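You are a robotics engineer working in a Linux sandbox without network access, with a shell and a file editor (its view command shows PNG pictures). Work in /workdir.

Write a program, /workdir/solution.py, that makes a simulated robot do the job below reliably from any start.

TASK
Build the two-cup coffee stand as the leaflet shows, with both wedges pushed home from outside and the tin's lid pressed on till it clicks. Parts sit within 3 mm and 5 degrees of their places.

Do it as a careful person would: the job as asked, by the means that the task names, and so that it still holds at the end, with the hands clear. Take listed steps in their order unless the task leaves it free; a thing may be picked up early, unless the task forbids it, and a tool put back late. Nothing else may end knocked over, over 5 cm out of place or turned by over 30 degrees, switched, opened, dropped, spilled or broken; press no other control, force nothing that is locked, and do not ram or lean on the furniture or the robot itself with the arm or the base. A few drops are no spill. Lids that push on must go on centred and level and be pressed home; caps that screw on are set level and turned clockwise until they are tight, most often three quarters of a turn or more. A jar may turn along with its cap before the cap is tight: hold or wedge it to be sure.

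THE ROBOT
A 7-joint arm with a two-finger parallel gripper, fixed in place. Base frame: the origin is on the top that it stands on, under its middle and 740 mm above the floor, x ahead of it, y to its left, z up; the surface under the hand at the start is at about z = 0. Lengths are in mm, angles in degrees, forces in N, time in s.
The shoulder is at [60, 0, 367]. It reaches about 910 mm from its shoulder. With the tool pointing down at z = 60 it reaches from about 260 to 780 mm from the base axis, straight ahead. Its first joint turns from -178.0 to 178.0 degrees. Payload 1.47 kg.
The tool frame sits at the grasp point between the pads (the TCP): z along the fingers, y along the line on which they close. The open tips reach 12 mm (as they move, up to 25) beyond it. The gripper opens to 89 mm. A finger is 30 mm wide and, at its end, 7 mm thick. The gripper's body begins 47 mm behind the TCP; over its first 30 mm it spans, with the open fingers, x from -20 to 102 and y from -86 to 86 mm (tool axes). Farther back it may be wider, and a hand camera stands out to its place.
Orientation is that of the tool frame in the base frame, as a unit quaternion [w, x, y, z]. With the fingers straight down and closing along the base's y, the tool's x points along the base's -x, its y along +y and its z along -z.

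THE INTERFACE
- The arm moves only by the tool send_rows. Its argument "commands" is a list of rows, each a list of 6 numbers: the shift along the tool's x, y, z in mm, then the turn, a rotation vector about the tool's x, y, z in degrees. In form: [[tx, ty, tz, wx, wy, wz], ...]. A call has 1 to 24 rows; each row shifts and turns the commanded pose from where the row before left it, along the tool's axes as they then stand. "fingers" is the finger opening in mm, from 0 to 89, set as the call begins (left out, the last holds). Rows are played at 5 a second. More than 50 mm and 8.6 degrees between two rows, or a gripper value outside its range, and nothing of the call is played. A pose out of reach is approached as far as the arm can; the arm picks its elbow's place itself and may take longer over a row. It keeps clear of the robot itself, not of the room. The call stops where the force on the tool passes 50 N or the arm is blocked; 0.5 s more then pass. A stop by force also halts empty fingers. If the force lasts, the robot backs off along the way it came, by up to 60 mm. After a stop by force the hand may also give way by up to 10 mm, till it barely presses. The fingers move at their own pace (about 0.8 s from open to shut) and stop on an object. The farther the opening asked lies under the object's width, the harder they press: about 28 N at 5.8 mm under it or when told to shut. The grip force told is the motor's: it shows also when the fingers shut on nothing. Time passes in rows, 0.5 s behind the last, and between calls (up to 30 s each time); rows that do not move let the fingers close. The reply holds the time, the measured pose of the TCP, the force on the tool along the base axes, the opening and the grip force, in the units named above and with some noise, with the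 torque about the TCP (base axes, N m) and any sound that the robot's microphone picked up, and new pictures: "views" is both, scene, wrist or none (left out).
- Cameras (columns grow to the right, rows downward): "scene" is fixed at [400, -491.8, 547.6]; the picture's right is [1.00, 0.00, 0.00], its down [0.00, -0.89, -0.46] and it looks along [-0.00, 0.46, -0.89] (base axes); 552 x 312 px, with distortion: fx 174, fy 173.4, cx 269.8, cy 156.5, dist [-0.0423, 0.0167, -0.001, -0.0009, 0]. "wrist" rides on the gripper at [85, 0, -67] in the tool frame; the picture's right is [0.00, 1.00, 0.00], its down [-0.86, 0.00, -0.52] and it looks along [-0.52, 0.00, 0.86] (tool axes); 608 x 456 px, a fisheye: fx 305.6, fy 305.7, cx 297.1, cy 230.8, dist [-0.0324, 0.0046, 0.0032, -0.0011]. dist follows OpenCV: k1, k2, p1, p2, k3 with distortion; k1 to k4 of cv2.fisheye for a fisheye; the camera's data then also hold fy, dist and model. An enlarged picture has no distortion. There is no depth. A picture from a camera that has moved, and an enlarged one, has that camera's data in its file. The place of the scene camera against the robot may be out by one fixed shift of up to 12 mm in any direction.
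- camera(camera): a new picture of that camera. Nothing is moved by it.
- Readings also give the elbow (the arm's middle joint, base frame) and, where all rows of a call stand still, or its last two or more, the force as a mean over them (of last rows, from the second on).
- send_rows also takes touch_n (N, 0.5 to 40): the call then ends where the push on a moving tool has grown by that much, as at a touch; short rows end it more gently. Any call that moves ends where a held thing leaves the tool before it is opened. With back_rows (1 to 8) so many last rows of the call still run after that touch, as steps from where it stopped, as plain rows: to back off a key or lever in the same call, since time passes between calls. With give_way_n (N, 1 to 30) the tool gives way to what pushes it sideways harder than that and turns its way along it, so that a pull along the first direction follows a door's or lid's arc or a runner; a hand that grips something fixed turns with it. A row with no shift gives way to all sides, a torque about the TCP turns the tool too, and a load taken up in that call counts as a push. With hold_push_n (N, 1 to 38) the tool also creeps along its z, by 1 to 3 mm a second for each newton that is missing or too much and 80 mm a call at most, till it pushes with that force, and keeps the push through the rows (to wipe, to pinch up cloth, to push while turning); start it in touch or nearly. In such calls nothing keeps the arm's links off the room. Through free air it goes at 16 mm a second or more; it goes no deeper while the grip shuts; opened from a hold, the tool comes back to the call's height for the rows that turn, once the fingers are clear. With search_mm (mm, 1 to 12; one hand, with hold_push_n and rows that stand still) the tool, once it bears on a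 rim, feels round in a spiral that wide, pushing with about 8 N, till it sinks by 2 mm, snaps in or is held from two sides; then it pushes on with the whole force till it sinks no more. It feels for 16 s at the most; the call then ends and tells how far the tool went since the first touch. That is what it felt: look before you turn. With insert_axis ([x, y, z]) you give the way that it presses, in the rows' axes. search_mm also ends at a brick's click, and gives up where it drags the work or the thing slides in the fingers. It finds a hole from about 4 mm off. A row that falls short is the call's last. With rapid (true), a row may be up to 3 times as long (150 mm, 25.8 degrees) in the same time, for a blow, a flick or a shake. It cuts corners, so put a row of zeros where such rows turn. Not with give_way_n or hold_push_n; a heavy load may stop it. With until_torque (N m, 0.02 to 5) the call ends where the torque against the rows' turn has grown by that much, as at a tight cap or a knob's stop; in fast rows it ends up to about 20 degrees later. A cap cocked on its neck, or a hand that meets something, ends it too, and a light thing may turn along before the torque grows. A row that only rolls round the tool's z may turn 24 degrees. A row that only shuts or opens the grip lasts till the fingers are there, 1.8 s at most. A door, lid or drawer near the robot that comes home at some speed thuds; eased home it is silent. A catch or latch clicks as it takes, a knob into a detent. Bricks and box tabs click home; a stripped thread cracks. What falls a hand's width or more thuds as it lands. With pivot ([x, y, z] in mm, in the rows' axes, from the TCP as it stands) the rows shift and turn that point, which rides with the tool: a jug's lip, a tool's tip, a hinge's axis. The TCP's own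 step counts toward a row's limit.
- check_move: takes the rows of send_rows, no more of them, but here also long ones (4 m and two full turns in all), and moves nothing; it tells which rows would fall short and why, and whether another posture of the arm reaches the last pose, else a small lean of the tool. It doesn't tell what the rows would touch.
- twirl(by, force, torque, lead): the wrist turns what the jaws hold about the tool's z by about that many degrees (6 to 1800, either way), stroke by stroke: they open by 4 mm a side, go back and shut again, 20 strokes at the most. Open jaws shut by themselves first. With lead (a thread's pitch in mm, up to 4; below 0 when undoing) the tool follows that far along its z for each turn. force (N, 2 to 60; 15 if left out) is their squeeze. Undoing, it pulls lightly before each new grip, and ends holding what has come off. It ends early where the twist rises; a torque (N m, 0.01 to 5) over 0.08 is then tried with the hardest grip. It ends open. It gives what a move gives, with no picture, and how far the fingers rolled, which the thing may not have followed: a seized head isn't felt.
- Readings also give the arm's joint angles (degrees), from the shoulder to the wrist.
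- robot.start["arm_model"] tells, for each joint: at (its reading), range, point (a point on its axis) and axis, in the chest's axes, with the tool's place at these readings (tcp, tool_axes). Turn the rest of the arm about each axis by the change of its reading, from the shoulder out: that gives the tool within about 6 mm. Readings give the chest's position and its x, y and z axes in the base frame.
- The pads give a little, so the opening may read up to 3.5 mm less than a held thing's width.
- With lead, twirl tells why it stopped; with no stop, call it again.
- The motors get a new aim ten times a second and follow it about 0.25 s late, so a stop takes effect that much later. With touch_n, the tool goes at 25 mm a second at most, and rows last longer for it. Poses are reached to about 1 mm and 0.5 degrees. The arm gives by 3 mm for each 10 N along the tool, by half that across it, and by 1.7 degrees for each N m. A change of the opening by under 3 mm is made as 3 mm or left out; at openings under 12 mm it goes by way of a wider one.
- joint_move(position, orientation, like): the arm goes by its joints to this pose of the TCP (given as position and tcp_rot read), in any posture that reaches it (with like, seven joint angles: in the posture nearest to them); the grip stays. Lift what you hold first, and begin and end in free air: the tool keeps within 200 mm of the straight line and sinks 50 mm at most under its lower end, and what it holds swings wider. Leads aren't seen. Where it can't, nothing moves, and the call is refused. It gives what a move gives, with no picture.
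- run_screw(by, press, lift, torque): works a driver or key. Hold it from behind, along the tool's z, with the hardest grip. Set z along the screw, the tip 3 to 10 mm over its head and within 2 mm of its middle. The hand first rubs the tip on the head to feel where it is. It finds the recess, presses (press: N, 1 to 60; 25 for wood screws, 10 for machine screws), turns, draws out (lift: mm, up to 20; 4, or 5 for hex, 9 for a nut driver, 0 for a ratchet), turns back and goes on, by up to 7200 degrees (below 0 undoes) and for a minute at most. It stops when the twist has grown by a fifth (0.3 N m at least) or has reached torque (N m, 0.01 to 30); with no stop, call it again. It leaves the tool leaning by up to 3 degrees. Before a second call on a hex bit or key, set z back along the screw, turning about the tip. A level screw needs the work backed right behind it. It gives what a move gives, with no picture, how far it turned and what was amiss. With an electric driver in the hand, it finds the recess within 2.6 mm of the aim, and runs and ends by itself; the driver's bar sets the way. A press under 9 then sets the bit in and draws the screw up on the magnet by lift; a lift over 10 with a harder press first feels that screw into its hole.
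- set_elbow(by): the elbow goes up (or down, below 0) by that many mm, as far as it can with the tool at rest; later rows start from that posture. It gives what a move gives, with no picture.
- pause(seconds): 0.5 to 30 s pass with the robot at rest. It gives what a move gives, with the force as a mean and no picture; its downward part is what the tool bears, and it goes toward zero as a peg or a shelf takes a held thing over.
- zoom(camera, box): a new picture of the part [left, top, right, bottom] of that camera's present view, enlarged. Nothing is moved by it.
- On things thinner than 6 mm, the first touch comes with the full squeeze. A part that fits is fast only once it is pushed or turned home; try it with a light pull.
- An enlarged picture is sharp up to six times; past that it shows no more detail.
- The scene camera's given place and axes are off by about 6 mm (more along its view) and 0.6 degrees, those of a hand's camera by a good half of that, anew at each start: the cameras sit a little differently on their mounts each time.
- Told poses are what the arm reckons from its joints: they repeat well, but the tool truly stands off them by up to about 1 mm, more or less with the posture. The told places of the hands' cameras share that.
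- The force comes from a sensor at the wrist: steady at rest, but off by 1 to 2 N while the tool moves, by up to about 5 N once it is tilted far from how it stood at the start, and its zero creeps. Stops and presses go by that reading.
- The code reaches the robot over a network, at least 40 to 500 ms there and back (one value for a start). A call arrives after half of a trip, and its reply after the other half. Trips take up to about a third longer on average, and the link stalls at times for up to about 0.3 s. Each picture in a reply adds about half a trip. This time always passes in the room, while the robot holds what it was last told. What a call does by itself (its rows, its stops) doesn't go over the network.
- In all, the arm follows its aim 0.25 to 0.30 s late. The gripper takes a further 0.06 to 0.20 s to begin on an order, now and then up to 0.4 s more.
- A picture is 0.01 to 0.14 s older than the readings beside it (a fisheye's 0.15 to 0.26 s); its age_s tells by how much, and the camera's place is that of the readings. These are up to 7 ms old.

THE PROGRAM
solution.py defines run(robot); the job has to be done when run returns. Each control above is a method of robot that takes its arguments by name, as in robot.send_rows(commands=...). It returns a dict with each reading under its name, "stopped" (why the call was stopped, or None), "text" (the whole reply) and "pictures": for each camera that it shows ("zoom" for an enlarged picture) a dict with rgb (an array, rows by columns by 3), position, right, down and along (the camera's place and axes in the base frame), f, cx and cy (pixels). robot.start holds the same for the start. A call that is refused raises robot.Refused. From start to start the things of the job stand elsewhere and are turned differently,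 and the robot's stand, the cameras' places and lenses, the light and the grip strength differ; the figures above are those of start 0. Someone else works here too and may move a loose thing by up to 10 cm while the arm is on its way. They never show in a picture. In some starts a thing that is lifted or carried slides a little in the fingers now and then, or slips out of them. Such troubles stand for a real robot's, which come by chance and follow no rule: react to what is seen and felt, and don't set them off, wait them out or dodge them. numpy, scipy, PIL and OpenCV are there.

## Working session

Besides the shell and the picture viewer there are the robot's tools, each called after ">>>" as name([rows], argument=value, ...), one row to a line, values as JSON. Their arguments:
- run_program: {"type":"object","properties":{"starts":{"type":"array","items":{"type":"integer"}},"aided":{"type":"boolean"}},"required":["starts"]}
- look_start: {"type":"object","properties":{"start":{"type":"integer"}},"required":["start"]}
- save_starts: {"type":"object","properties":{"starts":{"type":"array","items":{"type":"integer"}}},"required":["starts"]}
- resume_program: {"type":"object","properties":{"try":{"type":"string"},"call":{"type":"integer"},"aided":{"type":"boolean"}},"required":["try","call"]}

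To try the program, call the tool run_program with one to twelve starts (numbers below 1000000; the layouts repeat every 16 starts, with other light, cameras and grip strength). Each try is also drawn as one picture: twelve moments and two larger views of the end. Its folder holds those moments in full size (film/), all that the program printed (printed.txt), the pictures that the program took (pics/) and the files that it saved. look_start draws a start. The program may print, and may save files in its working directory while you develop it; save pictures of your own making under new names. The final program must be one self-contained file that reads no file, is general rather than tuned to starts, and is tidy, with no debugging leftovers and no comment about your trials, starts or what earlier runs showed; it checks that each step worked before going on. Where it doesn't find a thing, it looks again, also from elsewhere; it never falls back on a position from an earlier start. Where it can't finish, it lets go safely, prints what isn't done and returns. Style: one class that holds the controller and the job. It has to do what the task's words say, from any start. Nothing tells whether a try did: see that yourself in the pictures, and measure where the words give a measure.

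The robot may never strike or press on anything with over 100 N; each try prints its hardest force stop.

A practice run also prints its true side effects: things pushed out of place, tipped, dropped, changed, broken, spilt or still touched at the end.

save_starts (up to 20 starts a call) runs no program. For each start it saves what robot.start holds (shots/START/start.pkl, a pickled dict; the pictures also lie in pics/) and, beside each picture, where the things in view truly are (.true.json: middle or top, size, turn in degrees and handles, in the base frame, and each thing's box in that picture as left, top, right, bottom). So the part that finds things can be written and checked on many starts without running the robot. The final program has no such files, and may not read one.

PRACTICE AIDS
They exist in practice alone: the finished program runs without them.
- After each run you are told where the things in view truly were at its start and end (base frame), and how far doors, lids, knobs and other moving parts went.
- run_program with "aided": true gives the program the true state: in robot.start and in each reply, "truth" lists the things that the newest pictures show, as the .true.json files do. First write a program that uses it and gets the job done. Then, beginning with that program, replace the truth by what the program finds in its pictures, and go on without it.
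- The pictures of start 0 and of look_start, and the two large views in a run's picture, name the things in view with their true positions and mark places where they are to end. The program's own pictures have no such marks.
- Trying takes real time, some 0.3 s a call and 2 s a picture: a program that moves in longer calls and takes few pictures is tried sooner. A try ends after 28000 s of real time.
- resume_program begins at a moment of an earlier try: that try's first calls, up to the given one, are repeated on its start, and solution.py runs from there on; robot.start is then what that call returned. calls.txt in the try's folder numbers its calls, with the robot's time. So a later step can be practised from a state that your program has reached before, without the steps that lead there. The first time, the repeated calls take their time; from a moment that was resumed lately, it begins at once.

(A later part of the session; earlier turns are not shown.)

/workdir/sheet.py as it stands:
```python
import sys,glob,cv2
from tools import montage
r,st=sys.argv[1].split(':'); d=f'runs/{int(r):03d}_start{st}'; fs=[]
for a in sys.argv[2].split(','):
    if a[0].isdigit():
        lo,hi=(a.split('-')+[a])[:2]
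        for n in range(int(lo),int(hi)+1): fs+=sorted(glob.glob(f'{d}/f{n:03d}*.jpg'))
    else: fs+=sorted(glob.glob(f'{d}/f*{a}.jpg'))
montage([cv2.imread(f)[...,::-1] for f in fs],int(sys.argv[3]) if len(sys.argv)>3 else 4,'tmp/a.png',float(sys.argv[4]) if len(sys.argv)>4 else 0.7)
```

```bash
cd /workdir; cat src/d_job.py
```

```text
    # ------------------------------------------------------------ planning

    def hover(self, T):
        """The pose from which the hand comes down to T."""
        return self.within_reach(T @ pose(z=-85))

    def grip_room(self, grip, T, others, opening=None):
        """The room that the hand has at the tool pose T and on its way there; below 0 where it cannot get there."""
        opened, shut = hand_shape(opening or grip.opening), hand_shape(grip.width)
        if lowest(shut, T) < 1 or apply(T, opened.pieces[-3])[:, 2].min() < 8:
            return -1
        room = self.room(opened, T, others)
        if room < 0 or not self.wrist_fits(T, others) or self.posture(T @ pose(z=-25)) is None:
            return -1
        hover = self.hover(T)
        if hover is None:
            return -1
        for shape, at in [(shut, T), (opened, T @ pose(z=-25))] + [(opened, raised(hover, by)) for by in (0, 70, 140)]:
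            if room > 0:
                room = self.room(shape, at, others, room)
        return room

    def wrist_fits(self, T, others):
        """Whether the arm reaches T with its wrist clear of things; near straight, that may swing to any side."""
        joints = self.posture(T)
        if joints is None:
            return False
        wrist = pose(*apply(inv(T), self.forward(joints)[1][5]))
        turns = (0,) if joints[5] > 15 else (0, 90, 180, 270)
        return all(gap(WRIST, T @ pose(yaw=turn) @ wrist, other.shape, other.T, 1) > 0
                   for turn in turns for other in others)

    def strain(self, T):
        """A cost for a wrist that is wound far round."""
        joints = self.posture(T)
        return np.inf if joints is None else max(0, abs(joints[6]) - 60) / 25

    def spin_for(self, part, grip):
        """The turn about its own axis that a part is best put in with, or None if the hand has no room there."""
        options, seat, fit = [], self.base.T @ part.place, FITS[part.kind]
        for spin in SPINS.get(part.kind, (0,)):
            T = raised(seat, grip.drop) @ pose(yaw=spin) @ grip.T
            over = raised(T, fit.depth + 45)
            if part.kind == "wedge":
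                T, over = shifted(T, -14 * seat[:3, 0]), shifted(over, -46 * seat[:3, 0])
            room = self.grip_room(grip, T, self.others(part), grip.width + 6)
            if room > 0.3 and self.posture(over) is not None:
                if not spin and part.kind not in ROUND:
                    return 0
                options.append((self.strain(T) - min(room, 12), spin))
        return min(options)[1] if options else None

    def choose_grip(self, part, others, refused=()):
        """The best grip, if any, for a part among others; its spin is None if the part has to be set down again."""
        best, least = None, np.inf
        for grip in chain(grips_for(part.kind, part.T), top_grips(part.shape, part.T)):
            if grip.cost >= least:
                break
            if grip.number in refused or not fits_round(part.kind, grip):
                continue
            T = part.T @ grip.T
            room = self.grip_room(grip, T, others)
            if room < 1 and grip.opening > grip.width + 7:
                grip.opening, grip.cost = grip.width + 7, grip.cost + 80
                room = self.grip_room(grip, T, others)
            if room < 1:
                continue
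            cost, grip.spin = grip.cost + 2 * max(0, 10 - room) + self.strain(T), None
            if cost < least and grip.final and part.place is not None:
                grip.spin = self.spin_for(part, grip)
                cost += 30 if grip.spin is None else 25 * (grip.spin != 0 and part.kind in FRONTED)
            if cost < least and grip.spin is None:
                cost += abs(grip.lean) / 4 if grip.drags else way_down(part.shape, part.T, grip)[1]
            if cost < least:
                best, least = grip, cost
        return best

    def final_grips(self, part, T):
        """The grips that take a part which lies like T straight to its place."""
        return [grip for grip in grips_for(part.kind, T)
                if grip.final and (not grip.lean or tilt_of(T) > 45) and fits_round(part.kind, grip)
                and (part.place is None or part.kind in ROUND or self.spin_for(part, grip) is not None)]

    @staticmethod
    def righting_grips(part, T):
        """Some grips with which a part that lies like T can be set down more upright."""
        grips = (grip for grip in grips_for(part.kind, T) if tilt_of(T) > 45 and fits_round(part.kind, grip)
                 and way_down(part.shape, T, grip)[1] < tilt_of(T) - 45)
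        return list(islice(grips, 10))

    def with_stand(self, part):
        """The other things, and those that the finished stand will add."""
        return self.others(part) + [self.thing(kind, self.base.T @ place) for kind, place in STEPS]

    @staticmethod
    def spots(area, near, inner=230, step=20):
        """Points of an area of the table that are within easy reach, the nearest to a point first."""
        spots = grid(range(-300, 700, step), range(-800, 800, step), 0)
        reach = norm((spots - SHOULDER)[:, :2], axis=1)
        spots = spots[(depth_outside(spots, area) < 0) & (reach > inner) & (reach < 620), :2]
        return spots[np.argsort(norm(spots - near[:2], axis=1))]

    def free_spot(self, part, grip, origin):
        """A pose on the table, near the origin, where this grip can put a part and a better one can take it."""
        others, crowd = self.others(part), self.with_stand(part)
        attitude, _, rest = way_down(part.shape, origin, grip)
        betters = self.final_grips(part, rest) + self.righting_grips(part, rest)
        for area, inner, wanted in ((self.field, 400, 45), (self.field, 400, 25), (self.field, 400, 12),
                                    (self.table, 230, 25), (self.table, 230, 5)):
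            for spot in self.spots(area, origin[:3, 3], inner):
                for turn in sorted(range(-150, 181, 30), key=abs):
                    T, lying = pose(*spot, 0, turn) @ attitude, pose(*spot, 0, turn) @ rest
                    if self.room(part.shape, T, crowd, wanted) < wanted:
                        if part.shape.radius > 60:
                            continue
                        break
                    if self.grip_room(grip, T @ grip.T, others) > min(wanted, 10) - 2 and (not betters or any(
                            self.grip_room(better, lying @ better.T, crowd) > min(wanted, 20) - 2
                            for better in betters)):
                        return T
        raise RuntimeError(f"there is no free spot for the {part.kind}")

    def drag_spot(self, part, grip, origin):
        """A pose on the table to which a part can be dragged with this grip, and where a better grip has room."""
        others, middle, hand = self.others(part), apply(origin, part.shape.middle), hand_shape(grip.width)
        betters = self.final_grips(part, origin)
        if tilt_of(origin) > 10:
            betters = [any_grip for any_grip in grips_for(part.kind, origin)
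                       if abs(any_grip.lean) < 15 and fits_round(part.kind, any_grip)]
        for wanted in (18, 10, 3):
            for spot in self.spots(self.table, middle, 230, 10)[:400]:
                T = shifted(origin, [*(spot - middle[:2]), 0])
                way = [(between(origin, T, share), share ** 2 * wanted) for share in (1, 0.6, 0.3)]
                nearer = shifted(T, [*6 * unit(SHOULDER[:2] - spot), 0])
                if (all(self.room(part.shape, at, others) > need for at, need in way)
                        and all(self.room(hand, at @ grip.T, others) > 0 for at, _ in way)
                        and self.grip_room(grip, T @ grip.T, others) > 2
                        and any(self.grip_room(better, T @ better.T, others) > min(wanted, 10)
                                and self.posture(nearer @ better.T) is not None for better in betters)):
                    return T
        raise RuntimeError(f"there is no free spot for the {part.kind}")

    # ------------------------------------------------------------ taking

    def pick(self, part):
        """Takes a part and lifts it clear."""
        refused, just_found = set(), False
        for _ in range(8):
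            grip, planned = self.choose_grip(part, self.others(part), refused), part.T
            if grip is None:
                self.make_room(part)
                continue
            self.fingers(grip.opening)
            self.travel(self.hover(part.T @ grip.T))
            reach = 25 if part.kind == "board" else 8
            seen = self.measure(part, self.close_up(part, reach + 6), reach, TURNS.get(part.kind, (0,)))
            if not (seen or just_found):
                self.find_again(part, apply(part.T, part.shape.middle))
                just_found = apart(part.shape, part.T, planned) < 4
                continue
            if apart(part.shape, part.T, planned) > 6:
                continue
            hover, T = self.aim, part.T @ grip.T
            if not self.feasible(rows_along(hover, T @ pose(z=-25), 20) + rows_along(T @ pose(z=-25), T, 13)):
                refused.add(grip.number)
                continue
            there = self.move(T @ pose(z=-25), touch=4) and self.move(T, touch=4)
            if there and self.grasp(part, grip, just_found):
                if not grip.drags:
                    self.lift(part)
                return
            self.fingers(grip.opening)
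            self.move(T @ pose(z=min(-25, (inv(T) @ self.aim)[2, 3])))
            self.move(hover)
            self.look_round(part)
            just_found = apart(part.shape, part.T, planned) < 4
            if just_found and not there:
                refused.add(grip.number)
        raise RuntimeError(f"the {part.kind} could not be taken")

    def make_room(self, part):
        """Sets aside the nearest of the loose parts that leave the hand no room to take a part."""
        others = sorted(self.others(part), key=lambda other: norm((other.T - part.T)[:3, 3]))
        loose = [other for other in others if other.kind in LOOSE[1:] and other.place is None][:3]
        if self.choose_grip(part, [other for other in others if not any(other is one for one in loose)]):
            for other in loose:
                if self.choose_grip(other, self.others(other)):
                    self.persist(other, self.set_aside)
                    return
        raise RuntimeError(f"the hand has no room to take the {part.kind}")

    def look_round(self, part):
        """Measures a part and its loose neighbours anew."""
        near = apply(part.T, part.shape.middle)
        self.find_again(part, near)
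        for other in self.others(part):
            middle = apply(other.T, other.shape.middle)
            if other.kind in LOOSE and other.seat is None and norm(middle - near) < 160 and not self.confirm(other):
                self.find_again(other, middle)

    def grasp(self, part, grip, just_found):
        """Shuts the fingers on the part if it is still between them."""
        planned = part.T
        seen = self.measure(part, self.close_up(part), spread=(1, 1, 0, 0, 0, 1), least=0.33)
        if not (seen or just_found) or apart(part.shape, part.T, planned) > 2.5:
            return False
        firm = grip.drags in (None, "pinched")
        self.fingers(0 if firm else grip.width + 1.5)
        if not grip.width - 5.5 < self.width < grip.width + 2.5:
            return False
        in_hand = inv(self.tool) @ part.T
        in_hand[1, 3] -= (in_hand @ grip.T)[1, 3]
        in_hand = in_hand @ grip.aligned
        self.held, part.seat = Record(part=part, T=in_hand, width=firm * self.width, grip=grip, origin=part.T), None
        return True

    def lift(self, part):
        """Draws the held part out of where it stands, and backs away along the fingers."""
        in_slot = lowest(part.shape, part.T) > 2
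        self.go(raised(self.aim, FITS[part.kind].depth + 10) if in_slot else self.aim @ pose(z=-25), touch=20, pace=8)
        self.go(self.within_reach(self.aim @ pose(z=-60)), pace=25)

    def measure_held(self):
        """Measures how the part sits in the fingers, where it may have slid or swung; gives how well it showed."""
        part, grip = self.held.part, self.held.grip
        view = self.close_up(part, 20)
        expected, pads = view.tool @ self.held.T, view.tool @ pose(z=tip_reach(grip.width) - 8, roll=90)
        part.T, best = self.fit(part, expected, [view], pads, (0.5, 0.5, 0.3, 0.2, 0.3, 0.3))
        first = best
        if best < 0.85:
            seeds = [turned(expected, pads, turn) for turn in (1.5, -1.5, *range(-21, 22, 3)) if turn]
            seeds += [expected @ pose(yaw=turn) for turn in range(-16, 17, 4) if turn and part.kind == "cup"]
            slid, swung = self.search(part, [view], [expected], pads, 25), self.search(part, [view], seeds, pads, 16)
            for start in slid + swung[:12]:
                T, score = self.fit(part, start, [view], pads, (1, 1, 0.3, 0.2, 0.3, 0.7))
                change = T @ inv(expected)
                slide = apply(change, pads[:3, 3]) - pads[:3, 3]
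                score -= 0.04 + 0.008 * (norm([*slide[:2], max(0, slide[2])]) + norm(untwist(change)[3:]))
                if score > max(best, 0.35):
                    part.T, best = T, score
        self.last_fit = Record(T=part.T, share=best, first=first, view=view, expected=expected, pads=pads)
        self.held.T = inv(view.tool) @ part.T
        return best

    def over_bare_table(self, goal):
        """The tool's pose, moved sideways till the camera has nothing but the table behind the held part."""
        part, others = self.held.part, self.others(self.held.part)
        eye, middle = apply(goal, self.mount[:3, 3]), apply(goal @ self.held.T, part.shape.middle)
        behind = eye + (middle - eye) * eye[2] / max(eye[2] - middle[2], 1)
        for wanted in (60, 40, 25):
            for spot in self.spots(self.table, behind):
                T = shifted(goal, np.r_[spot, 0] - behind * [1, 1, 0])
                if (self.room(SHAPES["dish"], pose(*spot), others, wanted) >= wanted and self.posture(T) is not None
                        and self.room(hand_shape(40), T, others) > 20 < self.room(part.shape, T @ self.held.T, others)):
                    return T
        return goal

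    def release(self):
        """Lets go, at first so little that the part comes to rest between the pads, and takes the hand back."""
        grip, self.held = self.held.grip, None
        self.send([[0.0] * 6] * 6, fingers=min(89, self.width + 3.1))
        self.fingers(grip.width + 7)
        self.go(self.aim @ pose(z=-25), pace=12)
        self.fingers(grip.opening)
        self.go(self.within_reach(self.aim @ pose(z=-55)))

    def fetch(self, part):
        """Brings the held part to a free spot, and sets it down more upright if it had fallen over."""
        origin, grip = self.held.origin, self.held.grip
< truncated lines 271-287 >
... -3 if on_top else 3.5))
        start = self.aim
        for share in np.linspace(0.25, 1, 4):
            self.move(shifted(start, share * way), touch=12, pace=3)
        self.move(raised(self.aim, 12 if on_top else -3), pace=5)
        part.T = shifted(self.held.origin, (self.tool - start)[:3, 3] * [1, 1, 0])
        self.release()

    def set_down(self, T):
        """Lowers the held part till it stands at about this pose, and lets go."""
        part, goal = self.held.part, T @ inv(self.held.T)
        if self.move(raised(goal, 5), touch=4):
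            self.move(raised(goal, -3), touch=3, pace=1.5)
        part.T = shifted(T, (part.T - T)[:3, 3] * [1, 1, 0])
        self.release()

    # ------------------------------------------------------------ putting in

    def holder(self, kind, place):
        """The thing on the stand that takes a kind at a place."""
        parts = [thing for thing in self.things if thing.kind == HOLDERS.get(kind) and thing.place is not None]
        return min(parts, key=lambda part: norm((part.place - place)[:3, 3]), default=self.base)

    def seat_of(self, part):
        """Where a part has to go, measured on what it goes into; a cup, loose in its dish, goes by the base."""
        nominal, was = self.base.T @ part.place, self.base.T
        holder = self.base if part.kind == "cup" else self.holder(part.kind, part.place)
        if part.kind in ("rail", "board"):
            return nominal
        view = self.snap(nominal[:3, 3], 85 if holder is self.base else 60)
        if not self.measure(holder, view, spread=(1, 1, 0, 0, 0, 0.1), frame=nominal, least=0.4):
            self.measure(holder, view, reach=8, turns=(0, 1, -1, 2, -2), frame=nominal, least=0.5)
        if holder is self.base:
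            self.follow_base(was)
            return self.base.T @ part.place
        seat = holder.T @ inv(holder.place) @ part.place
        return shifted(nominal, (seat - nominal)[:3, 3]) if holder.kind in ROUND else seat

    def follow_base(self, was):
        """Moves what is built on the base along with it."""
        for part in self.things:
            if part.seat is not None:
                part.T, part.seat = self.base.T @ inv(was) @ part.T, self.base.T @ inv(was) @ part.seat

    def bring(self, over, low):
        """Measures the held part in the fingers and carries it by the pose over to the pose low."""
        self.travel(over @ inv(self.held.T))
        kind = self.held.part.kind
        if kind == "upright" or self.measure_held() < 0.6:
            self.travel(self.over_bare_table(self.aim))
            if self.measure_held() < 0.25:
                self.held.grip.spin = None
                raise RuntimeError(f"the {kind} has turned in the fingers")
            self.travel(over @ inv(self.held.T))
        self.go(low @ inv(self.held.T), touch=4)

    def put(self, part):
        """Carries the held part to its seat, feels it in, centres it if it has play there, and presses it home."""
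        fit, spin = FITS[part.kind], pose(yaw=self.held.grip.spin)
        seat = self.base.T @ part.place @ spin
        self.bring(raised(seat, fit.depth + 45), raised(seat, fit.depth + 14))
        seat = self.seat_of(part) @ spin
        self.sounds = []
        self.feel_in(part, seat)
        if part.kind in WITH_PLAY:
            self.move(raised(self.aim, 1.5))
            seat = self.seat_of(part) @ spin
            self.move(shifted(self.aim, (seat - part.T)[:3, 3] * [1, 1, 0]), touch=6)
        self.press(part, seat)
        part.T, part.seat, part.tries = seat, seat, part.tries + 1
        self.release()

    def feel_in(self, part, seat):
        """Lowers the held part; where it catches on a rim, lifts it a little and tries beside that."""
        fit = FITS[part.kind]
        goal, level, steps = seat @ inv(self.held.T), fit.depth, (9, 6, 4, 2)
        for beside in RAIL_SEARCH if part.kind == "rail" else SEARCH:
            for height in steps:
                self.go(raised(goal, level + height), touch=6)
                miss = apply(seat, [*beside, fit.lead]) - apply(part.T, [0, 0, fit.lead])
                goal = shifted(goal, 0.6 * miss * [1, 1, 0])
            self.move(raised(goal, -2), touch=4, pace=2 if level < 20 else 3.5)
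            level, steps = (part.T - seat)[2, 3], (2.5, 1.5)
            if level < fit.inside + self.held.grip.drop:
                return
        raise RuntimeError(f"the {part.kind} does not go in")

    def press(self, part, seat):
        """Presses the held part home; the arm gives way, so it is sent some way deeper than the seat.

        The rail may have slid down in the fingers unseen, and then seems to stop short.
        """
        fit = FITS[part.kind]
        slack = fit.inside if part.kind == "rail" else 3.5 + self.held.grip.drop
        self.move(raised(self.aim, (seat - part.T)[2, 3] - 0.5 * fit.push - 3), touch=fit.push, pace=1 + fit.push / 30)
        if (part.T - seat)[2, 3] > slack or part.kind == "lid" and "snap" not in self.sounds:
            raise RuntimeError(f"the {part.kind} does not go home")

    def put_wedge(self, part):
        """Slides the held wedge into its hole from outside, as far as it goes freely.

        The uprights sway under the push, so a short way is checked against where the hole then is.
        """
        seat, holder = self.base.T @ part.place, self.holder(part.kind, part.place)
        self.bring(seat @ pose(-46, 0, 50), seat @ pose(-46, 0, 12))
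        seat, stood, height = self.seat_of(part), holder.T, 1.2
        for beside in (0, 1.5, -1.5, 3, -3):
            if not self.move(seat @ pose(-43, beside, height) @ inv(self.held.T), touch=4, pace=4):
                height = min(5, (inv(seat) @ part.T)[2, 3] + 1)
            self.move(seat @ pose(-14, beside, height) @ inv(self.held.T), touch=3, pace=2.5)
            entered = (inv(seat) @ part.T)[0, 3] > -27 or (inv(self.seat_of(part)) @ part.T)[0, 3] > -32
            holder.T = stood
            if entered:
                part.seat = seat
                self.release()
                return
            self.move(seat @ pose(-43, beside, height) @ inv(self.held.T), touch=8)
        raise RuntimeError("the wedge does not go in")

    def squeeze_home(self, part, seat):
        """Squeezes a wedge home against its tenon, since a plain push would slide the whole stand.

        The hand leans, so that the outer finger pushes low on the head while the inner one clears the wedge's tip.
        """
        def astride(opening, lean, slack=0):
            sine, cosine = np.sin(np.radians(lean)), np.cos(np.radians(lean))
            height = max(4, 14 - opening * sine)
            outer_tip = pose(18 + slack - (opening - (23.5 - height) * sine) / cosine, 0, height, pitch=-lean)
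            return seat @ outer_tip @ pose(opening / 2) @ attitude @ pose(z=-tip_reach(opening))

        def squeeze(lean, home):
            widths, under = [np.inf] * 3, 7
            while self.width > home + 0.8 and widths[-3] - self.width > 0.7:
                widths.append(self.width)
                goal = astride(max(self.width - 3.5, home), lean)
                self.send(rows_along(self.aim, goal, 40) + [[0.0] * 6], fingers=self.width - under)
                self.aim, under = goal, min(12, under + 2 * (widths[-1] - self.width < 1.5))

        attitude = min(pointing_down(90), pointing_down(-90), key=lambda T: self.strain(raised(seat @ T, 30)))
        self.fingers(80)
        self.travel(raised(astride(80, 11, 4), 55))
        self.go(astride(80, 11, 4), touch=4)
        self.go(astride(80, 11, 1))
        for _ in range(3):
            squeeze(11, 36.5)
            self.fingers(self.width + 6)
            self.go(astride(self.width, 0, 2))
            squeeze(0, 34)
            self.fingers(0)
            home = self.width < 34.8
            self.fingers(self.width + 12)
            if home:
                break
            self.go(astride(self.width, 11, 2))
        part.T, part.seat, part.tries = seat, seat, part.tries + 1
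        self.go(raised(self.aim, 65))

    def seated(self, part):
        """Looks whether a part sits in its seat; more loosely for those that their slots leave no choice."""
        view, turns = self.close_up(part, 12), (0,) if part.kind in ROUND else (0, 4, -4)
        if part.kind == "scoop":
            leans = [part.seat @ pose(pitch=pitch, roll=roll) for pitch in (0, 2, -2, 4, -4) for roll in (0, 3.5, -3.5)]
            part.T = max((self.fit(part, T, [view], part.seat, (0.5, 0.5, 0.5, 2, 2, 2)) for T in leans),
                         key=lambda fit: fit[1] - 0.015 * tilt_of(fit[0]))[0]
        elif part.kind == "cup":
            part.seat = self.seat_of(part)
        if not self.measure(part, view, 8, turns, (2, 2, 1, 2, 2, 2)):
            raise RuntimeError(f"the {part.kind} is not seen in its place")
        turn = untwist(inv(part.seat) @ part.T)[3:] if part.kind not in ROUND else tilt_of(part.T)
        facing = part.kind not in FRONTED or abs(yaw_of(inv(self.base.T @ part.place) @ part.seat)) < 10
        slack = 2 if part.kind in ("upright", "rail", "board", "lid") or part.tries > 2 else 1
        self.report(part)
        near = apart(part.shape, part.T, part.seat) < (2.2 if part.kind == "cup" else 2.5) * slack
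        return facing and near and norm(turn) < 3.5 * slack

    # ------------------------------------------------------------ the job

    def persist(self, part, attempt):
        """Repeats an attempt on a part till it gives True, and gets over the troubles on the way."""
        troubles, recovered = [], True
        for _ in range(16):
            try:
                if not recovered:
                    self.recover(part, troubles[-1])
                recovered = True
                if attempt(part):
                    return
            except RuntimeError as trouble:
                troubles, recovered = troubles + [trouble], False
                if len(troubles) > 5:
                    raise
        raise RuntimeError(f"the {part.kind} does not stay in its place")

    def recover(self, part, trouble):
        """Backs away after a trouble, and looks for the part if it is no longer in the hand."""
        print(f"Trying again, since {trouble}.")
        self.aim = lost_at = self.tool
        if self.held and self.held.grip.drags:
            self.release()
        clear = self.within_reach(raised(self.aim, 50))
        if clear is not None:
            self.move(clear, touch=15)
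        was = self.base.T
        if self.confirm(self.base) and norm((self.base.T - was)[:3, 3]) + abs(yaw_of(inv(was) @ self.base.T)) > 1.5:
            self.follow_base(was)
        else:
            self.base.T = was
        if not self.held:
            self.find_again(part, apply(lost_at, [0, 0, 30]))

    def advance(self, part):
        """Takes a part a step nearer to its place; True once it is seen to sit there."""
        if not self.held:
            if part.seat is not None and self.seated(part):
                return True
            seat = self.base.T @ part.place if part.seat is None else part.seat
            off = apply(inv(seat), part.T[:3, 3])
            if part.kind == "wedge" and -34 < off[0] < 5 and norm(off[1:]) < 6:
                self.squeeze_home(part, seat)
                return False
            self.pick(part)
        if self.held.grip.spin is None:
            self.fetch(part)
        elif part.kind == "wedge":
            self.put_wedge(part)
        else:
            self.put(part)
        return False

    def set_aside(self, part):
        """Takes a part to a free spot; True once it stands there."""
        if not self.held:
            self.pick(part)
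        self.fetch(part)
        return tilt_of(part.T) < 10

    def clear_away(self, part):
        """Sets a part aside if the growing stand would leave the hand no room to take it; True once it has room."""
        crowd, grips = self.with_stand(part), [] if self.held else self.final_grips(part, part.T)
        return any(self.grip_room(grip, part.T @ grip.T, crowd) > 8 for grip in grips) or self.set_aside(part)

    def verify(self, part):
        """Tells whether a part is still in its place, with any handle to the front, and puts it back if not."""
        was = part.T
        if not self.confirm(part) or part.kind == "collar" and apart(part.shape, part.T, was) > 4:
            self.find_again(part, apply(was, part.shape.middle))
        askew = part.kind in WITH_PLAY and abs(yaw_of(inv(part.seat) @ part.T)) > 3.5
        if askew or apart(part.shape, part.T, was) > 4:
            self.persist(part, self.advance)
            return False
        part.T = was
        return True

    def install(self, kind, place):
        """Takes the nearest part of a kind to a place, once that which is to hold it is seen to be there."""
        holder = self.holder(kind, place)
        if holder.kind in ROUND:
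            self.verify(holder)
        parts = [thing for thing in self.things if thing.kind == kind and thing.place is None]
        part = min(parts, key=lambda thing: norm((thing.T - self.base.T @ place)[:2, 3]))
        part.place = place
        self.persist(part, self.advance)

    def clear_wedges(self):
        for wedge in [thing for thing in self.things if thing.kind == "wedge"]:
            self.persist(wedge, self.clear_away)

    def review(self, *kinds):
        """Looks once more at parts that only stand in the stand, and again after one had to be put back."""
        parts = [thing for thing in self.things if thing.kind in kinds and thing.seat is not None]
        for _ in range(3):
            if all([self.verify(part) for part in parts]):
                return

    def withdraw(self):
        """Puts a part that is still held back where it was taken, and lifts the hand well clear."""
        self.aim = self.tool
        try:
            if self.held:
                origin = self.held.origin
                self.travel(raised(origin, FITS[self.held.part.kind].depth + 20) @ inv(self.held.T))
                self.set_down(origin)
        finally:
            self.go(self.within_reach(raised(self.aim, max(0, 380 + self.hang(self.aim) - self.aim[2, 3]))), touch=15)

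    def build(self):
        to_do = list(STEPS)
        try:
            self.survey()
            while to_do:
                if len(to_do) == len(STEPS) - 2:
                    self.clear_wedges()
                if to_do[0][0] == "board":
                    self.review("cup")
                self.install(*to_do[0])
                to_do.pop(0)
            self.review("scoop", "lid", "crest", "sock")
        except Exception as trouble:
            print(f"Not done, since {trouble}. Still to put in: {', '.join(kind for kind, _ in to_do) or 'that part'}.")
        try:
            self.withdraw()
        except (RuntimeError, self.robot.Refused) as trouble:
            print(f"The hand stays where it is, since {trouble}.")
```

```bash
cd /workdir; sed -n 225,430p src/a_geometry.py
```

```text
        setattr(shape, name, getattr(shape, name)[backs | ends | pads])
    return shape


# The parts' own axes are those they have on the stand: x to its back, z up.
def base_shape():
    rims = [ring(36.5, 0, -18, y) for y in (-10, 80)] + [rect(4.4, 39.6, y - 9.6, y + 9.6, 0) for y in (-65, 135)]
    rims += [ring(28.2, 0, -24, -126), ring(5.8, 0, 40, -126, 24)]
    return solid([box(-67.5, 67.5, -165, 165, -25, 0, 8)], rims)


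def board_shape():
    rims = [ring(26.5, 14, -15.5, y) for y in (-45, 45)] + [rect(1, 30, y - 9.6, y + 9.6, 14) for y in (-100, 100)]
    return solid([box(-57.5, 57.5, -130, 130, 0, 14, 7)], rims + [rect(35, 42, -20.5, 20.5, 14)])


def upright_shape():
    pieces = [box(-17, 17, -9, 9, -16, 0), prism([(-29, 0), (-29, 23), (-17, 51.5), (29, 51.5), (29, 0)], 9),
              box(-17, 29, -9, 9, 51.5, 107),
              prism([(-17, 107), (-29, 137), (-29, 161.5), (11.5, 161.5), (11.5, 107)], 9),
              box(11.5, 20.6, -9, 9, 107, 133.4), box(20.6, 29, -9, 9, 107, 161.5),
              np.vstack([box(-23, 5, -9, 9, 161.5, 199), rect(-20.5, 2.5, -6.5, 6.5, 203)])]
    hole = np.array([(-14.6, 9, 174.3), (-14.6, 9, 189.3), (-3.6, 9, 189.3), (-3.6, 9, 174.3)])
    return solid(pieces, [hole, hole[::-1] * [1, -1, 1]])


def wedge_shape():
    blade = [prism([(-1, 0), (-1, 12.8), (29.1, 0), (29.1, 9.6)], 5.1), prism([(36.2, 0), (36.2, 7.1)], 3)]
    return solid([box(-15.8, -0.2, -6.8, 6.8, 0.2, 23.8), np.vstack(blade)], step=1)


def crest_shape():
    arc = [(45 * np.cos(a), 8 + 40 * np.sin(a)) for a in np.linspace(0, np.pi, 11)]
    return solid([prism([(-45, 0), (45, 0)] + arc, 3)[:, [1, 0, 2]], box(-3, 3, -20, 20, -12, 0)])


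def cup_shape():
    section = ring(2.9, 0, sides=12)
    handle = [apply(pose(-27 - 19 * np.sin(a), 0, 33 + 17 * np.cos(a), pitch=90 - np.degrees(a)), section)
              for a in np.linspace(0.1, np.pi - 0.1, 13)]
    return solid([lathe((27.5, 0), (28, 58)), np.vstack(handle)], [ring(24.9, 58)])


def sock_shape():
    handle = np.vstack([ring(r, x, 9, 0, 16) for r, x in ((4, -40), (6, -43), (6, -77), (4, -80))])[:, [2, 1, 0]]
    bag = lathe((21.6, 0), (18.7, -30), (16, -55), (11.3, -77), (4.4, -91), sides=24)
    return solid([lathe((27, 0), (27, 3.4), (24.8, 4.5)), handle, bag], [ring(19.4, 4.5)])


SHAPES = {
    "base": base_shape(),
    "dish": solid([lathe((34, 0), (35, 15))], [ring(31.9, 15)]),
    "cup": cup_shape(),
    "tin": solid([lathe((27, 0), (27, 62))], [ring(23.9, 62)]),
    "scoop": solid([lathe((3.5, 0), (5, 2.5), (5, 81), sides=24),
                    lathe((17, -5), (15, 5), (8, 11), (0.5, 12), sides=32)[:, [2, 1, 0]] + [0, 0, 98]]),
    "lid": solid([lathe((28, 6), (28, 10.2)), lathe((8, 10.2), (10.1, 26.2), (3, 28), sides=24),
                  lathe((23, 0), (23.5, 6))]),
    "upright": upright_shape(),
    "rail": solid([box(-4, 4, -126, 126, 20, 48), box(-4, 4, -90.5, 90.5, 0, 20), box(-4, 4, 109.5, 126, 0, 20),
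                   box(-4, 4, -126, -109.5, 0, 20)]),
    "board": board_shape(),
    "wedge": wedge_shape(),
    "crest": crest_shape(),
    "collar": solid([lathe((30, 12), (30, 21)), lathe((24.7, 0), (26, 12))], [ring(22.9, 21), ring(22.9, 0)[::-1]]),
    "sock": sock_shape(),
    "parts rack": solid([box(-20, 100, -140, 140, -12, 10)], step=5),
    "sock rack": solid([box(-34, 34, -100, 100, -12, 0), box(-34, 34, -100, -84, -110, -12),
                        box(-34, 34, 84, 100, -110, -12)], step=5),
    "robot": solid([box(-142, 150, -142, 232, 62, 112), lathe((70, 112), (70, 430), sides=16) + [60, 0, 0]], step=8),
    "leaflet and wall": solid([prism([(130, -12), (250, 310), (330, 310), (330, -12)], 225) - [0, 80, 0],
                               box(315, 330, -1100, 400, -12, 800)], step=20),
}
FINGERTIPS = fingertips_shape()
WRIST = solid([lathe((35, -62), (62, -30), (62, 30), (35, 62), sides=12)], step=10)
ROUND = ("dish", "tin", "lid", "collar")
FLAT = ("base", "board", "parts rack", "sock rack")
LOOSE = ("board", "lid", "tin", "cup", "cup", "dish", "dish", "collar", "collar", "wedge", "wedge")

# The turns that are tried when a kind is measured near where it is thought to lie.
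TURNS = {**dict.fromkeys(ROUND, (0,)), **dict.fromkeys(("cup", "sock"), (0, 4, -4, 8, -8)),
         "wedge": (0, 8, -8, 16, -16), "board": np.arange(-10.5, 10.6, 1.5)}

BASE_TOP = 27.8
SHOULDER = np.array([60., 0., 367.])

# The points of the table over which the camera looks for things.
SCAN = [(270, y) for y in (150, -100, -350, -600)]

# The racks and what they hold, seen from the rack.
RACKS = {
    "full parts rack": [("parts rack", pose()), ("rail", pose()),
                        ("scoop", pose(70, -112, -7)), ("crest", pose(70, -40, 12.5)),
                        ("upright", pose(65, 35, 10.5)), ("upright", pose(65, 100, 10.5))],
    "full sock rack": [("sock rack", pose()), ("sock", pose(y=-43)), ("sock", pose(y=43))],
}
SHAPES.update({rack: solid([apply(T, piece) for kind, T in held for piece in SHAPES[kind].pieces])
               for rack, held in RACKS.items()})

# Each part's kind and its place, seen from the middle of the base's top, in the leaflet's order.
STEPS = [
    ("dish", pose(-18, 80, -3.3)), ("dish", pose(-18, -10, -3.3)),
    ("cup", pose(-18, 80, -0.2)), ("cup", pose(-18, -10, -0.2)),
    ("tin", pose(-24, -126, -8)),
    ("scoop", pose(40, -126, -18)), ("lid", pose(-24, -126, 48)),
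    ("upright", pose(22, -65, 0)), ("upright", pose(22, 135, 0)),
    ("rail", pose(38, 35, 113.5)),
    ("board", pose(-2.5, 35, 161.5)),
    ("wedge", pose(12.9, 144, 175.5, -90)), ("wedge", pose(12.9, -74, 175.5, 90)),
    ("crest", pose(36, 35, 175.5)),
    ("collar", pose(-18, 80, 163.5)), ("collar", pose(-18, -10, 163.5)),
    ("sock", pose(-18, 80, 184.5)), ("sock", pose(-18, -10, 184.5)),
]

# What each kind goes into, if not the base.
HOLDERS = {"cup": "dish", "lid": "tin", "wedge": "upright", "crest": "board", "collar": "board", "sock": "collar"}
WITH_PLAY = ("cup", "sock")

# The turns with which a kind fits its seat. One that fell may go in askew first, to be taken anew from there.
SPINS = {**dict.fromkeys((*ROUND, "scoop"), range(0, 360, 30)), **dict.fromkeys(("rail", "crest"), (0, 180)),
         "sock": (0, 20, -20, 40, -40)}
FRONTED = ("scoop", "sock")

# How a kind goes in: from what height over its seat, below what height nothing can catch it any more, the height of
# its leading end in its own axes, the push that sends it home, and how far the hand may lean then.
FITS = {kind: Record(**dict(zip(("depth", "inside", "lead", "push", "lean"), values))) for kind, values in {
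    "dish": (3.5, 1.8, 0, 4, 8),
    "cup": (12, 5, 0, 4, 33),
    "tin": (8, 5, 0, 8, 33),
    "scoop": (18, 14, 0, 6, 68),
    "lid": (6, 4.5, 0, 38, 8),
    "upright": (16, 11, -16, 10, 68),
    "rail": (48, 15, 10, 10, 100),
    "board": (42, 30, 0, 10, 8),
    "wedge": (2, 0, 0, 3, 8),
    "crest": (12, 8, -12, 10, 68),
    "collar": (12, 2.5, 0, 10, 8),
    "sock": (92, 10, 0, 4, 68),
}.items()}

# Where a part that catches is tried next, beside its seat. The rail's ends are out of sight while it is held.
SEARCH = [(0, 0), (0, 0), *ring(0.8, 0, sides=6)[:, :2], *ring(1.6, 0, sides=10)[:, :2]]
RAIL_SEARCH = SEARCH + [(0, side * y) for y in range(3, 14, 2) for side in (-1, 1)]


# ---------------------------------------------------------------- grips

AROUND = range(0, 360, 15)
SKEWS = (0, 20, -20)
LEANS = (0, -12, 12, -22, 22, -30, 30, -38, 38, -46, 46, -54, -62)


def pinches(points, width, depths, yaws, cost=0, leans=LEANS, skews=(0,), about=pose(), drop=0, drags=None):
    """Ways to pinch a part at points where it is so wide, with the finger tips so far past the point.

    The yaws turn round the z axis of about. A skew pinch closes aslant, and turns the part by so much. Where the
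    fingers reach below a flange, the part has to drop the last bit into its seat.
    """
    ways = product(np.reshape(points, (-1, 3)), enumerate(yaws), enumerate(depths), leans, skews)
    return [Record(frame=pose(*point) @ about @ pose(yaw=yaw + skew), width=width, depth=depth, lean=lean, drop=drop,
                   aligned=pose(*point, skew) @ inv(pose(*point)), drags=drags,
                   cost=cost + abs(lean) / 3 + 8 * shallow + 4 * rank * (len(yaws) == 2) + 2 * abs(skew))
            for point, (rank, yaw), (shallow, depth), lean, skew in ways]


def board_pinches():
    """The web between the board's holes, and the ways to drag it to where the hand can get at that.

    These are: from a hole to its back edge, the leaning fingers loose in both holes, or their tips on its top.
    """
    found = pinches((-15.5, 0, 8), 46, (6,), (180, 0), leans=(0,))
    for lean in (0, 6, -6, 12, -12):
        wider, depth = abs(lean) / 12, 6 - abs(lean) / 4
        points = [(32 - wider / 2, y, 8) for y in (45, -45)]
        found += pinches(points, 51 + wider, (depth,), (90, -90), 5, (lean,), drags="pinched")
    for (x, z, lean), side in product(((6, 9.5, 25), (9, 11, 35), (10.5, 12.5, 45)), (-1, 1)):
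        found += pinches((-15.5 + side * x, 0, z), 46, (0,), (90 - 90 * side,), 2 * side + 32, (lean,), drags="loose")
    for x, lean in product((20, 36), (15, 25, 35, 42)):
        z = 17 + 15 * np.sin(np.radians(lean))
        found += pinches((x, 0, z), 87, (0,), (180, 0), 55 + x / 5, (lean,), drags="on top")
    return found


# The first pinch of each kind is the usual one; the others are for a part that is hemmed in or has fallen over.
PINCHES = {
    "dish": pinches((0, 0, 13), 70, (8.7,), AROUND),
    "cup": pinches((0, 0, 42), 56, (12,), (0, 180)) + pinches((0, 0, 42), 56, (12, 4), AROUND, 30),
    "tin": pinches((0, 0, 44), 54, (12,), AROUND),
    "scoop": (pinches((3.1, 0, 97), 16, (19,), (90, -90))
              + pinches((0, 0, 46), 10, (8, 4), AROUND, 30)
              + pinches([(0, 0, 66), (0, 0, 12)], 10, (4,), AROUND, 50, LEANS[:5])
              + pinches((-1, 0, 98), 34, (8, 4), (0, 180), 50, LEANS[:5])),
    "lid": pinches((0, 0, 22), 20, (10,), AROUND) + pinches((0, 0, 8), 56, (8,), AROUND, 50),
    "upright": (pinches((-9, 0, 185), 18, (15,), (180, 0))
                + pinches((-9, 0, 180), 28, (12,), (90, -90), 30)
                + pinches((6, 0, 85), 46, (12, 3), (90, -90), 25)
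                + pinches([(3, 0, 125), (3, 0, 85), (3, 0, 45)], 18, (12, 0), (180, 0), 25)
                + pinches([(0, 0, 150), (0, 0, 12)], 58, (12, 3), (90, -90), 40)
                + pinches((0, 0, -17), 34, (8,), (90, -90), 60)),
    "rail": (pinches((0, 30, 38), 8, (16,), (-90,)) + pinches((0, -30, 38), 8, (16,), (90,))
             + pinches((0, 0, 24), 48, (4, 0), (0, 180), 20, about=pose(roll=90))
             + pinches([(0, 60, 24), (0, -60, 24)], 48, (4, 0), (0, 180), 30, about=pose(roll=90))),
    "board": board_pinches(),
    "wedge": (pinches((-8, 0, 14), 14, (11.5,), (180, 0), skews=SKEWS)
              + pinches((-8, 0, 25), 16, (10.5, 6), (90, -90), 12, skews=SKEWS)
              + pinches((-8, 0, 31), 16, (12,), (90, -90), 20)
```

```bash
cd /workdir; ls runs/074_start53 | head -20; ls runs/074_start53/* -d | grep -v "v[0-9]*.pkl\|f[0-9]*.*jpg\|state" ; grep -n "base" runs/074_start53/log.txt | cut -c1-150 | head -50; python sheet.py 074:53 69-78 4 0.6
```

```text
calls.txt
f017full parts rack.jpg
f017full parts rack.pkl
f018full sock rack.jpg
f018full sock rack.pkl
f019board.jpg
f019board.pkl
f020lid.jpg
f020lid.pkl
f021tin.jpg
f021tin.pkl
f022cup.jpg
f022cup.pkl
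f023cup.jpg
f023cup.pkl
f024dish.jpg
f024dish.pkl
f025dish.jpg
f025dish.pkl
f026collar.jpg
runs/074_start53/calls.txt
runs/074_start53/f017full parts rack.pkl
runs/074_start53/f018full sock rack.pkl
runs/074_start53/f019board.pkl
runs/074_start53/f020lid.pkl
runs/074_start53/f021tin.pkl
runs/074_start53/f022cup.pkl
runs/074_start53/f023cup.pkl
runs/074_start53/f024dish.pkl
runs/074_start53/f025dish.pkl
runs/074_start53/f026collar.pkl
runs/074_start53/f027collar.pkl
runs/074_start53/f028wedge.pkl
runs/074_start53/f029wedge.pkl
runs/074_start53/f030dish.pkl
runs/074_start53/f031dish.pkl
runs/074_start53/f032dish.pkl
runs/074_start53/f033base.pkl
runs/074_start53/f034dish.pkl
runs/074_start53/f035dish.pkl
runs/074_start53/f036dish.pkl
runs/074_start53/f037dish.pkl
runs/074_start53/f038base.pkl
runs/074_start53/f039dish.pkl
runs/074_start53/f040wedge.pkl
runs/074_start53/f041wedge.pkl
runs/074_start53/f042wedge.pkl
runs/074_start53/f043wedge.pkl
runs/074_start53/f044wedge.pkl
runs/074_start53/f045wedge.pkl
runs/074_start53/f046dish.pkl
runs/074_start53/f047cup.pkl
runs/074_start53/f048cup.pkl
runs/074_start53/f049cup.pkl
runs/074_start53/f050base.pkl
runs/074_start53/f051base.pkl
runs/074_start53/f052cup.pkl
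runs/074_start53/f053base.pkl
runs/074_start53/f054dish.pkl
runs/074_start53/f055cup.pkl
runs/074_start53/f056cup.pkl
runs/074_start53/f057cup.pkl
runs/074_start53/f058base.pkl
runs/074_start53/f059base.pkl
runs/074_start53/f060cup.pkl
runs/074_start53/f061base.pkl
runs/074_start53/f062tin.pkl
runs/074_start53/f063tin.pkl
runs/074_start53/f064tin.pkl
runs/074_start53/f065base.pkl
runs/074_start53/f066tin.pkl
runs/074_start53/f067scoop.pkl
runs/074_start53/f068scoop.pkl
runs/074_start53/f069scoop.pkl
runs/074_start53/f070base.pkl
runs/074_start53/f071scoop.pkl
runs/074_start53/f072scoop.pkl
runs/074_start53/f073scoop.pkl
runs/074_start53/f074scoop.pkl
runs/074_start53/f075base.pkl
runs/074_start53/f076base.pkl
runs/074_start53/f077scoop.pkl
runs/074_start53/f078base.pkl
runs/074_start53/f079base.pkl
runs/074_start53/f080scoop.pkl
runs/074_start53/f081base.pkl
runs/074_start53/f082base.pkl
runs/074_start53/f083scoop.pkl
runs/074_start53/f084base.pkl
runs/074_start53/f085base.pkl
runs/074_start53/f086scoop.pkl
runs/074_start53/f087base.pkl
runs/074_start53/f088base.pkl
runs/074_start53/f089scoop.pkl
runs/074_start53/f090base.pkl
runs/074_start53/f091tin.pkl
runs/074_start53/f092lid.pkl
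runs/074_start53/f093lid.pkl
runs/074_start53/f094lid.pkl
runs/074_start53/f095lid.pkl
runs/074_start53/f096lid.pkl
runs/074_start53/f097lid.pkl
runs/074_start53/f098tin.pkl
runs/074_start53/f099lid.pkl
runs/074_start53/f100upright.pkl
runs/074_start53/f101upright.pkl
runs/074_start53/f102upright.pkl
runs/074_start53/f103base.pkl
runs/074_start53/f104upright.pkl
runs/074_start53/f105upright.pkl
runs/074_start53/f106upright.pkl
runs/074_start53/f107upright.pkl
runs/074_start53/f108base.pkl
runs/074_start53/f109upright.pkl
runs/074_start53/f110rail.pkl
runs/074_start53/f111rail.pkl
runs/074_start53/f112rail.pkl
runs/074_start53/f113rail.pkl
runs/074_start53/f114cup.pkl
runs/074_start53/f115cup.pkl
runs/074_start53/f116board.pkl
runs/074_start53/f117board.pkl
runs/074_start53/f118board.pkl
runs/074_start53/f119board.pkl
runs/074_start53/f120base.pkl
runs/074_start53/f121board.pkl
runs/074_start53/f122board.pkl
runs/074_start53/f124board.pkl
runs/074_start53/f125board.pkl
runs/074_start53/f126board.pkl
runs/074_start53/f127board.pkl
runs/074_start53/f128board.pkl
runs/074_start53/f129board.pkl
runs/074_start53/f130wedge.pkl
runs/074_start53/f131wedge.pkl
runs/074_start53/f132wedge.pkl
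runs/074_start53/f133upright.pkl
runs/074_start53/f134wedge.pkl
runs/074_start53/f135wedge.pkl
runs/074_start53/f136wedge.pkl
runs/074_start53/f137wedge.pkl
runs/074_start53/f138wedge.pkl
runs/074_start53/f139upright.pkl
runs/074_start53/f140wedge.pkl
runs/074_start53/f141wedge.pkl
runs/074_start53/f142crest.pkl
runs/074_start53/f143crest.pkl
runs/074_start53/f144crest.pkl
runs/074_start53/f145board.pkl
runs/074_start53/f146crest.pkl
runs/074_start53/f147collar.pkl
runs/074_start53/f148collar.pkl
runs/074_start53/f149collar.pkl
runs/074_start53/f150board.pkl
runs/074_start53/f151collar.pkl
runs/074_start53/f152collar.pkl
runs/074_start53/f153collar.pkl
runs/074_start53/f154collar.pkl
runs/074_start53/f155board.pkl
runs/074_start53/f156collar.pkl
runs/074_start53/f157collar.pkl
runs/074_start53/f158sock.pkl
runs/074_start53/f159sock.pkl
runs/074_start53/f160sock.pkl
runs/074_start53/f161collar.pkl
runs/074_start53/f162collar.pkl
runs/074_start53/f163sock.pkl
runs/074_start53/f164collar.pkl
runs/074_start53/f165sock.pkl
runs/074_start53/f166sock.pkl
runs/074_start53/f167sock.pkl
runs/074_start53/f168collar.pkl
runs/074_start53/f169collar.pkl
runs/074_start53/f170sock.pkl
runs/074_start53/f171crest.pkl
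runs/074_start53/f172sock.pkl
runs/074_start53/f173sock.pkl
runs/074_start53/f174lid.pkl
runs/074_start53/film
runs/074_start53/film.png
runs/074_start53/log.txt
runs/074_start53/pics
runs/074_start53/printed.txt
runs/074_start53/solution.py
40: v33 base ok 0.86 at [ 314.6 -150.    27.8   -0.     0.     0. ] d [-0.6 -2.1 -0.   0.   0.   0. ]
52: v38 base ok 0.69 at [ 314.7 -150.4   27.8   -0.1    0.     0. ] d [ 0.1 -0.5 -0.  -0.   0.  -0. ]
78: v50 base ok 0.90 at [ 314.1 -149.7   27.8   -0.1    0.     0. ] d [-0.6  0.7 -0.   0.   0.  -0. ]
80: v51 base ok 0.91 at [ 314.3 -149.7   27.8   -0.1    0.     0. ] d [ 0.2  0.   0.  -0.   0.   0. ]
84: v53 base ok 0.91 at [ 314.1 -149.5   27.8   -0.1    0.     0. ] d [-0.3  0.2 -0.   0.   0.  -0. ]
93: v58 base ok 0.86 at [ 314.1 -149.1   27.8   -0.1    0.     0. ] d [ 0.   0.4 -0.  -0.   0.   0. ]
95: v59 base ok 0.88 at [ 314.2 -149.2   27.8   -0.1    0.     0. ] d [ 0.1 -0.1 -0.  -0.   0.   0. ]
99: v61 base ok 0.88 at [ 314.1 -149.1   27.8   -0.1    0.     0. ] d [-0.2  0.1 -0.  -0.   0.  -0. ]
107: v65 base ok 0.84 at [ 315.3 -149.8   27.8   -0.     0.     0. ] d [ 1.2 -0.7  0.   0.   0.   0. ]
118: v70 base ok 0.81 at [ 315.3 -149.4   27.8   -0.     0.     0. ] d [ 0.   0.4  0.   0.   0.  -0. ]
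129: v75 base ok 0.81 at [ 315.3 -149.4   27.8   -0.     0.     0. ] d [ 0. -0.  0.  0.  0.  0.]
150: v76 base ok 0.89 at [ 314.9 -145.9   27.8    0.2    0.     0. ] d [-0.5  3.6  0.   0.   0.   0.3]
152: v78 base ok 0.55 at [ 314.3 -145.2   27.8    0.2    0.     0. ] d [-0.6  0.6  0.   0.   0.  -0. ]
173: v79 base ok 0.86 at [ 314.5 -144.8   27.8    0.4    0.     0. ] d [0.2 0.5 0.  0.  0.  0.2]
175: v81 base ok 0.51 at [ 314.1 -146.2   27.8    0.2    0.     0. ] d [-0.1 -1.  -0.   0.   0.  -0. ]
196: v82 base ok 0.91 at [ 314.3 -146.1   27.8    0.1    0.     0. ] d [ 0.2  0.1  0.   0.   0.  -0.1]
198: v84 base ok 0.48 at [ 313.9 -146.1   27.8    0.2    0.     0. ] d [-0.2  0.2  0.   0.   0.  -0. ]
219: v85 base ok 0.91 at [ 314.  -146.5   27.8    0.2    0.     0. ] d [ 0.1 -0.5  0.   0.   0.   0. ]
221: v87 base ok 0.48 at [ 313.9 -146.4   27.8    0.1    0.     0. ] d [ 0.  -0.3  0.   0.   0.  -0. ]
242: v88 base ok 0.90 at [ 314.2 -145.9   27.8    0.     0.     0. ] d [ 0.3  0.4  0.   0.   0.  -0.1]
244: v90 base ok 0.48 at [ 313.9 -147.2   27.8    0.1    0.     0. ] d [-0.  -0.9  0.   0.   0.  -0. ]
295: v103 base ok 0.91 at [ 315.  -148.3   27.8    0.1    0.     0. ] d [ 1.1 -1.   0.  -0.   0.  -0. ]
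312: v108 base ok 0.98 at [ 314.5 -148.5   27.8    0.1    0.     0. ] d [-0.5 -0.2  0.  -0.   0.  -0. ]
341: v120 base ok 0.96 at [ 315.2 -147.6   27.8    0.1    0.     0. ] d [0.7 0.9 0.  0.  0.  0. ]
```

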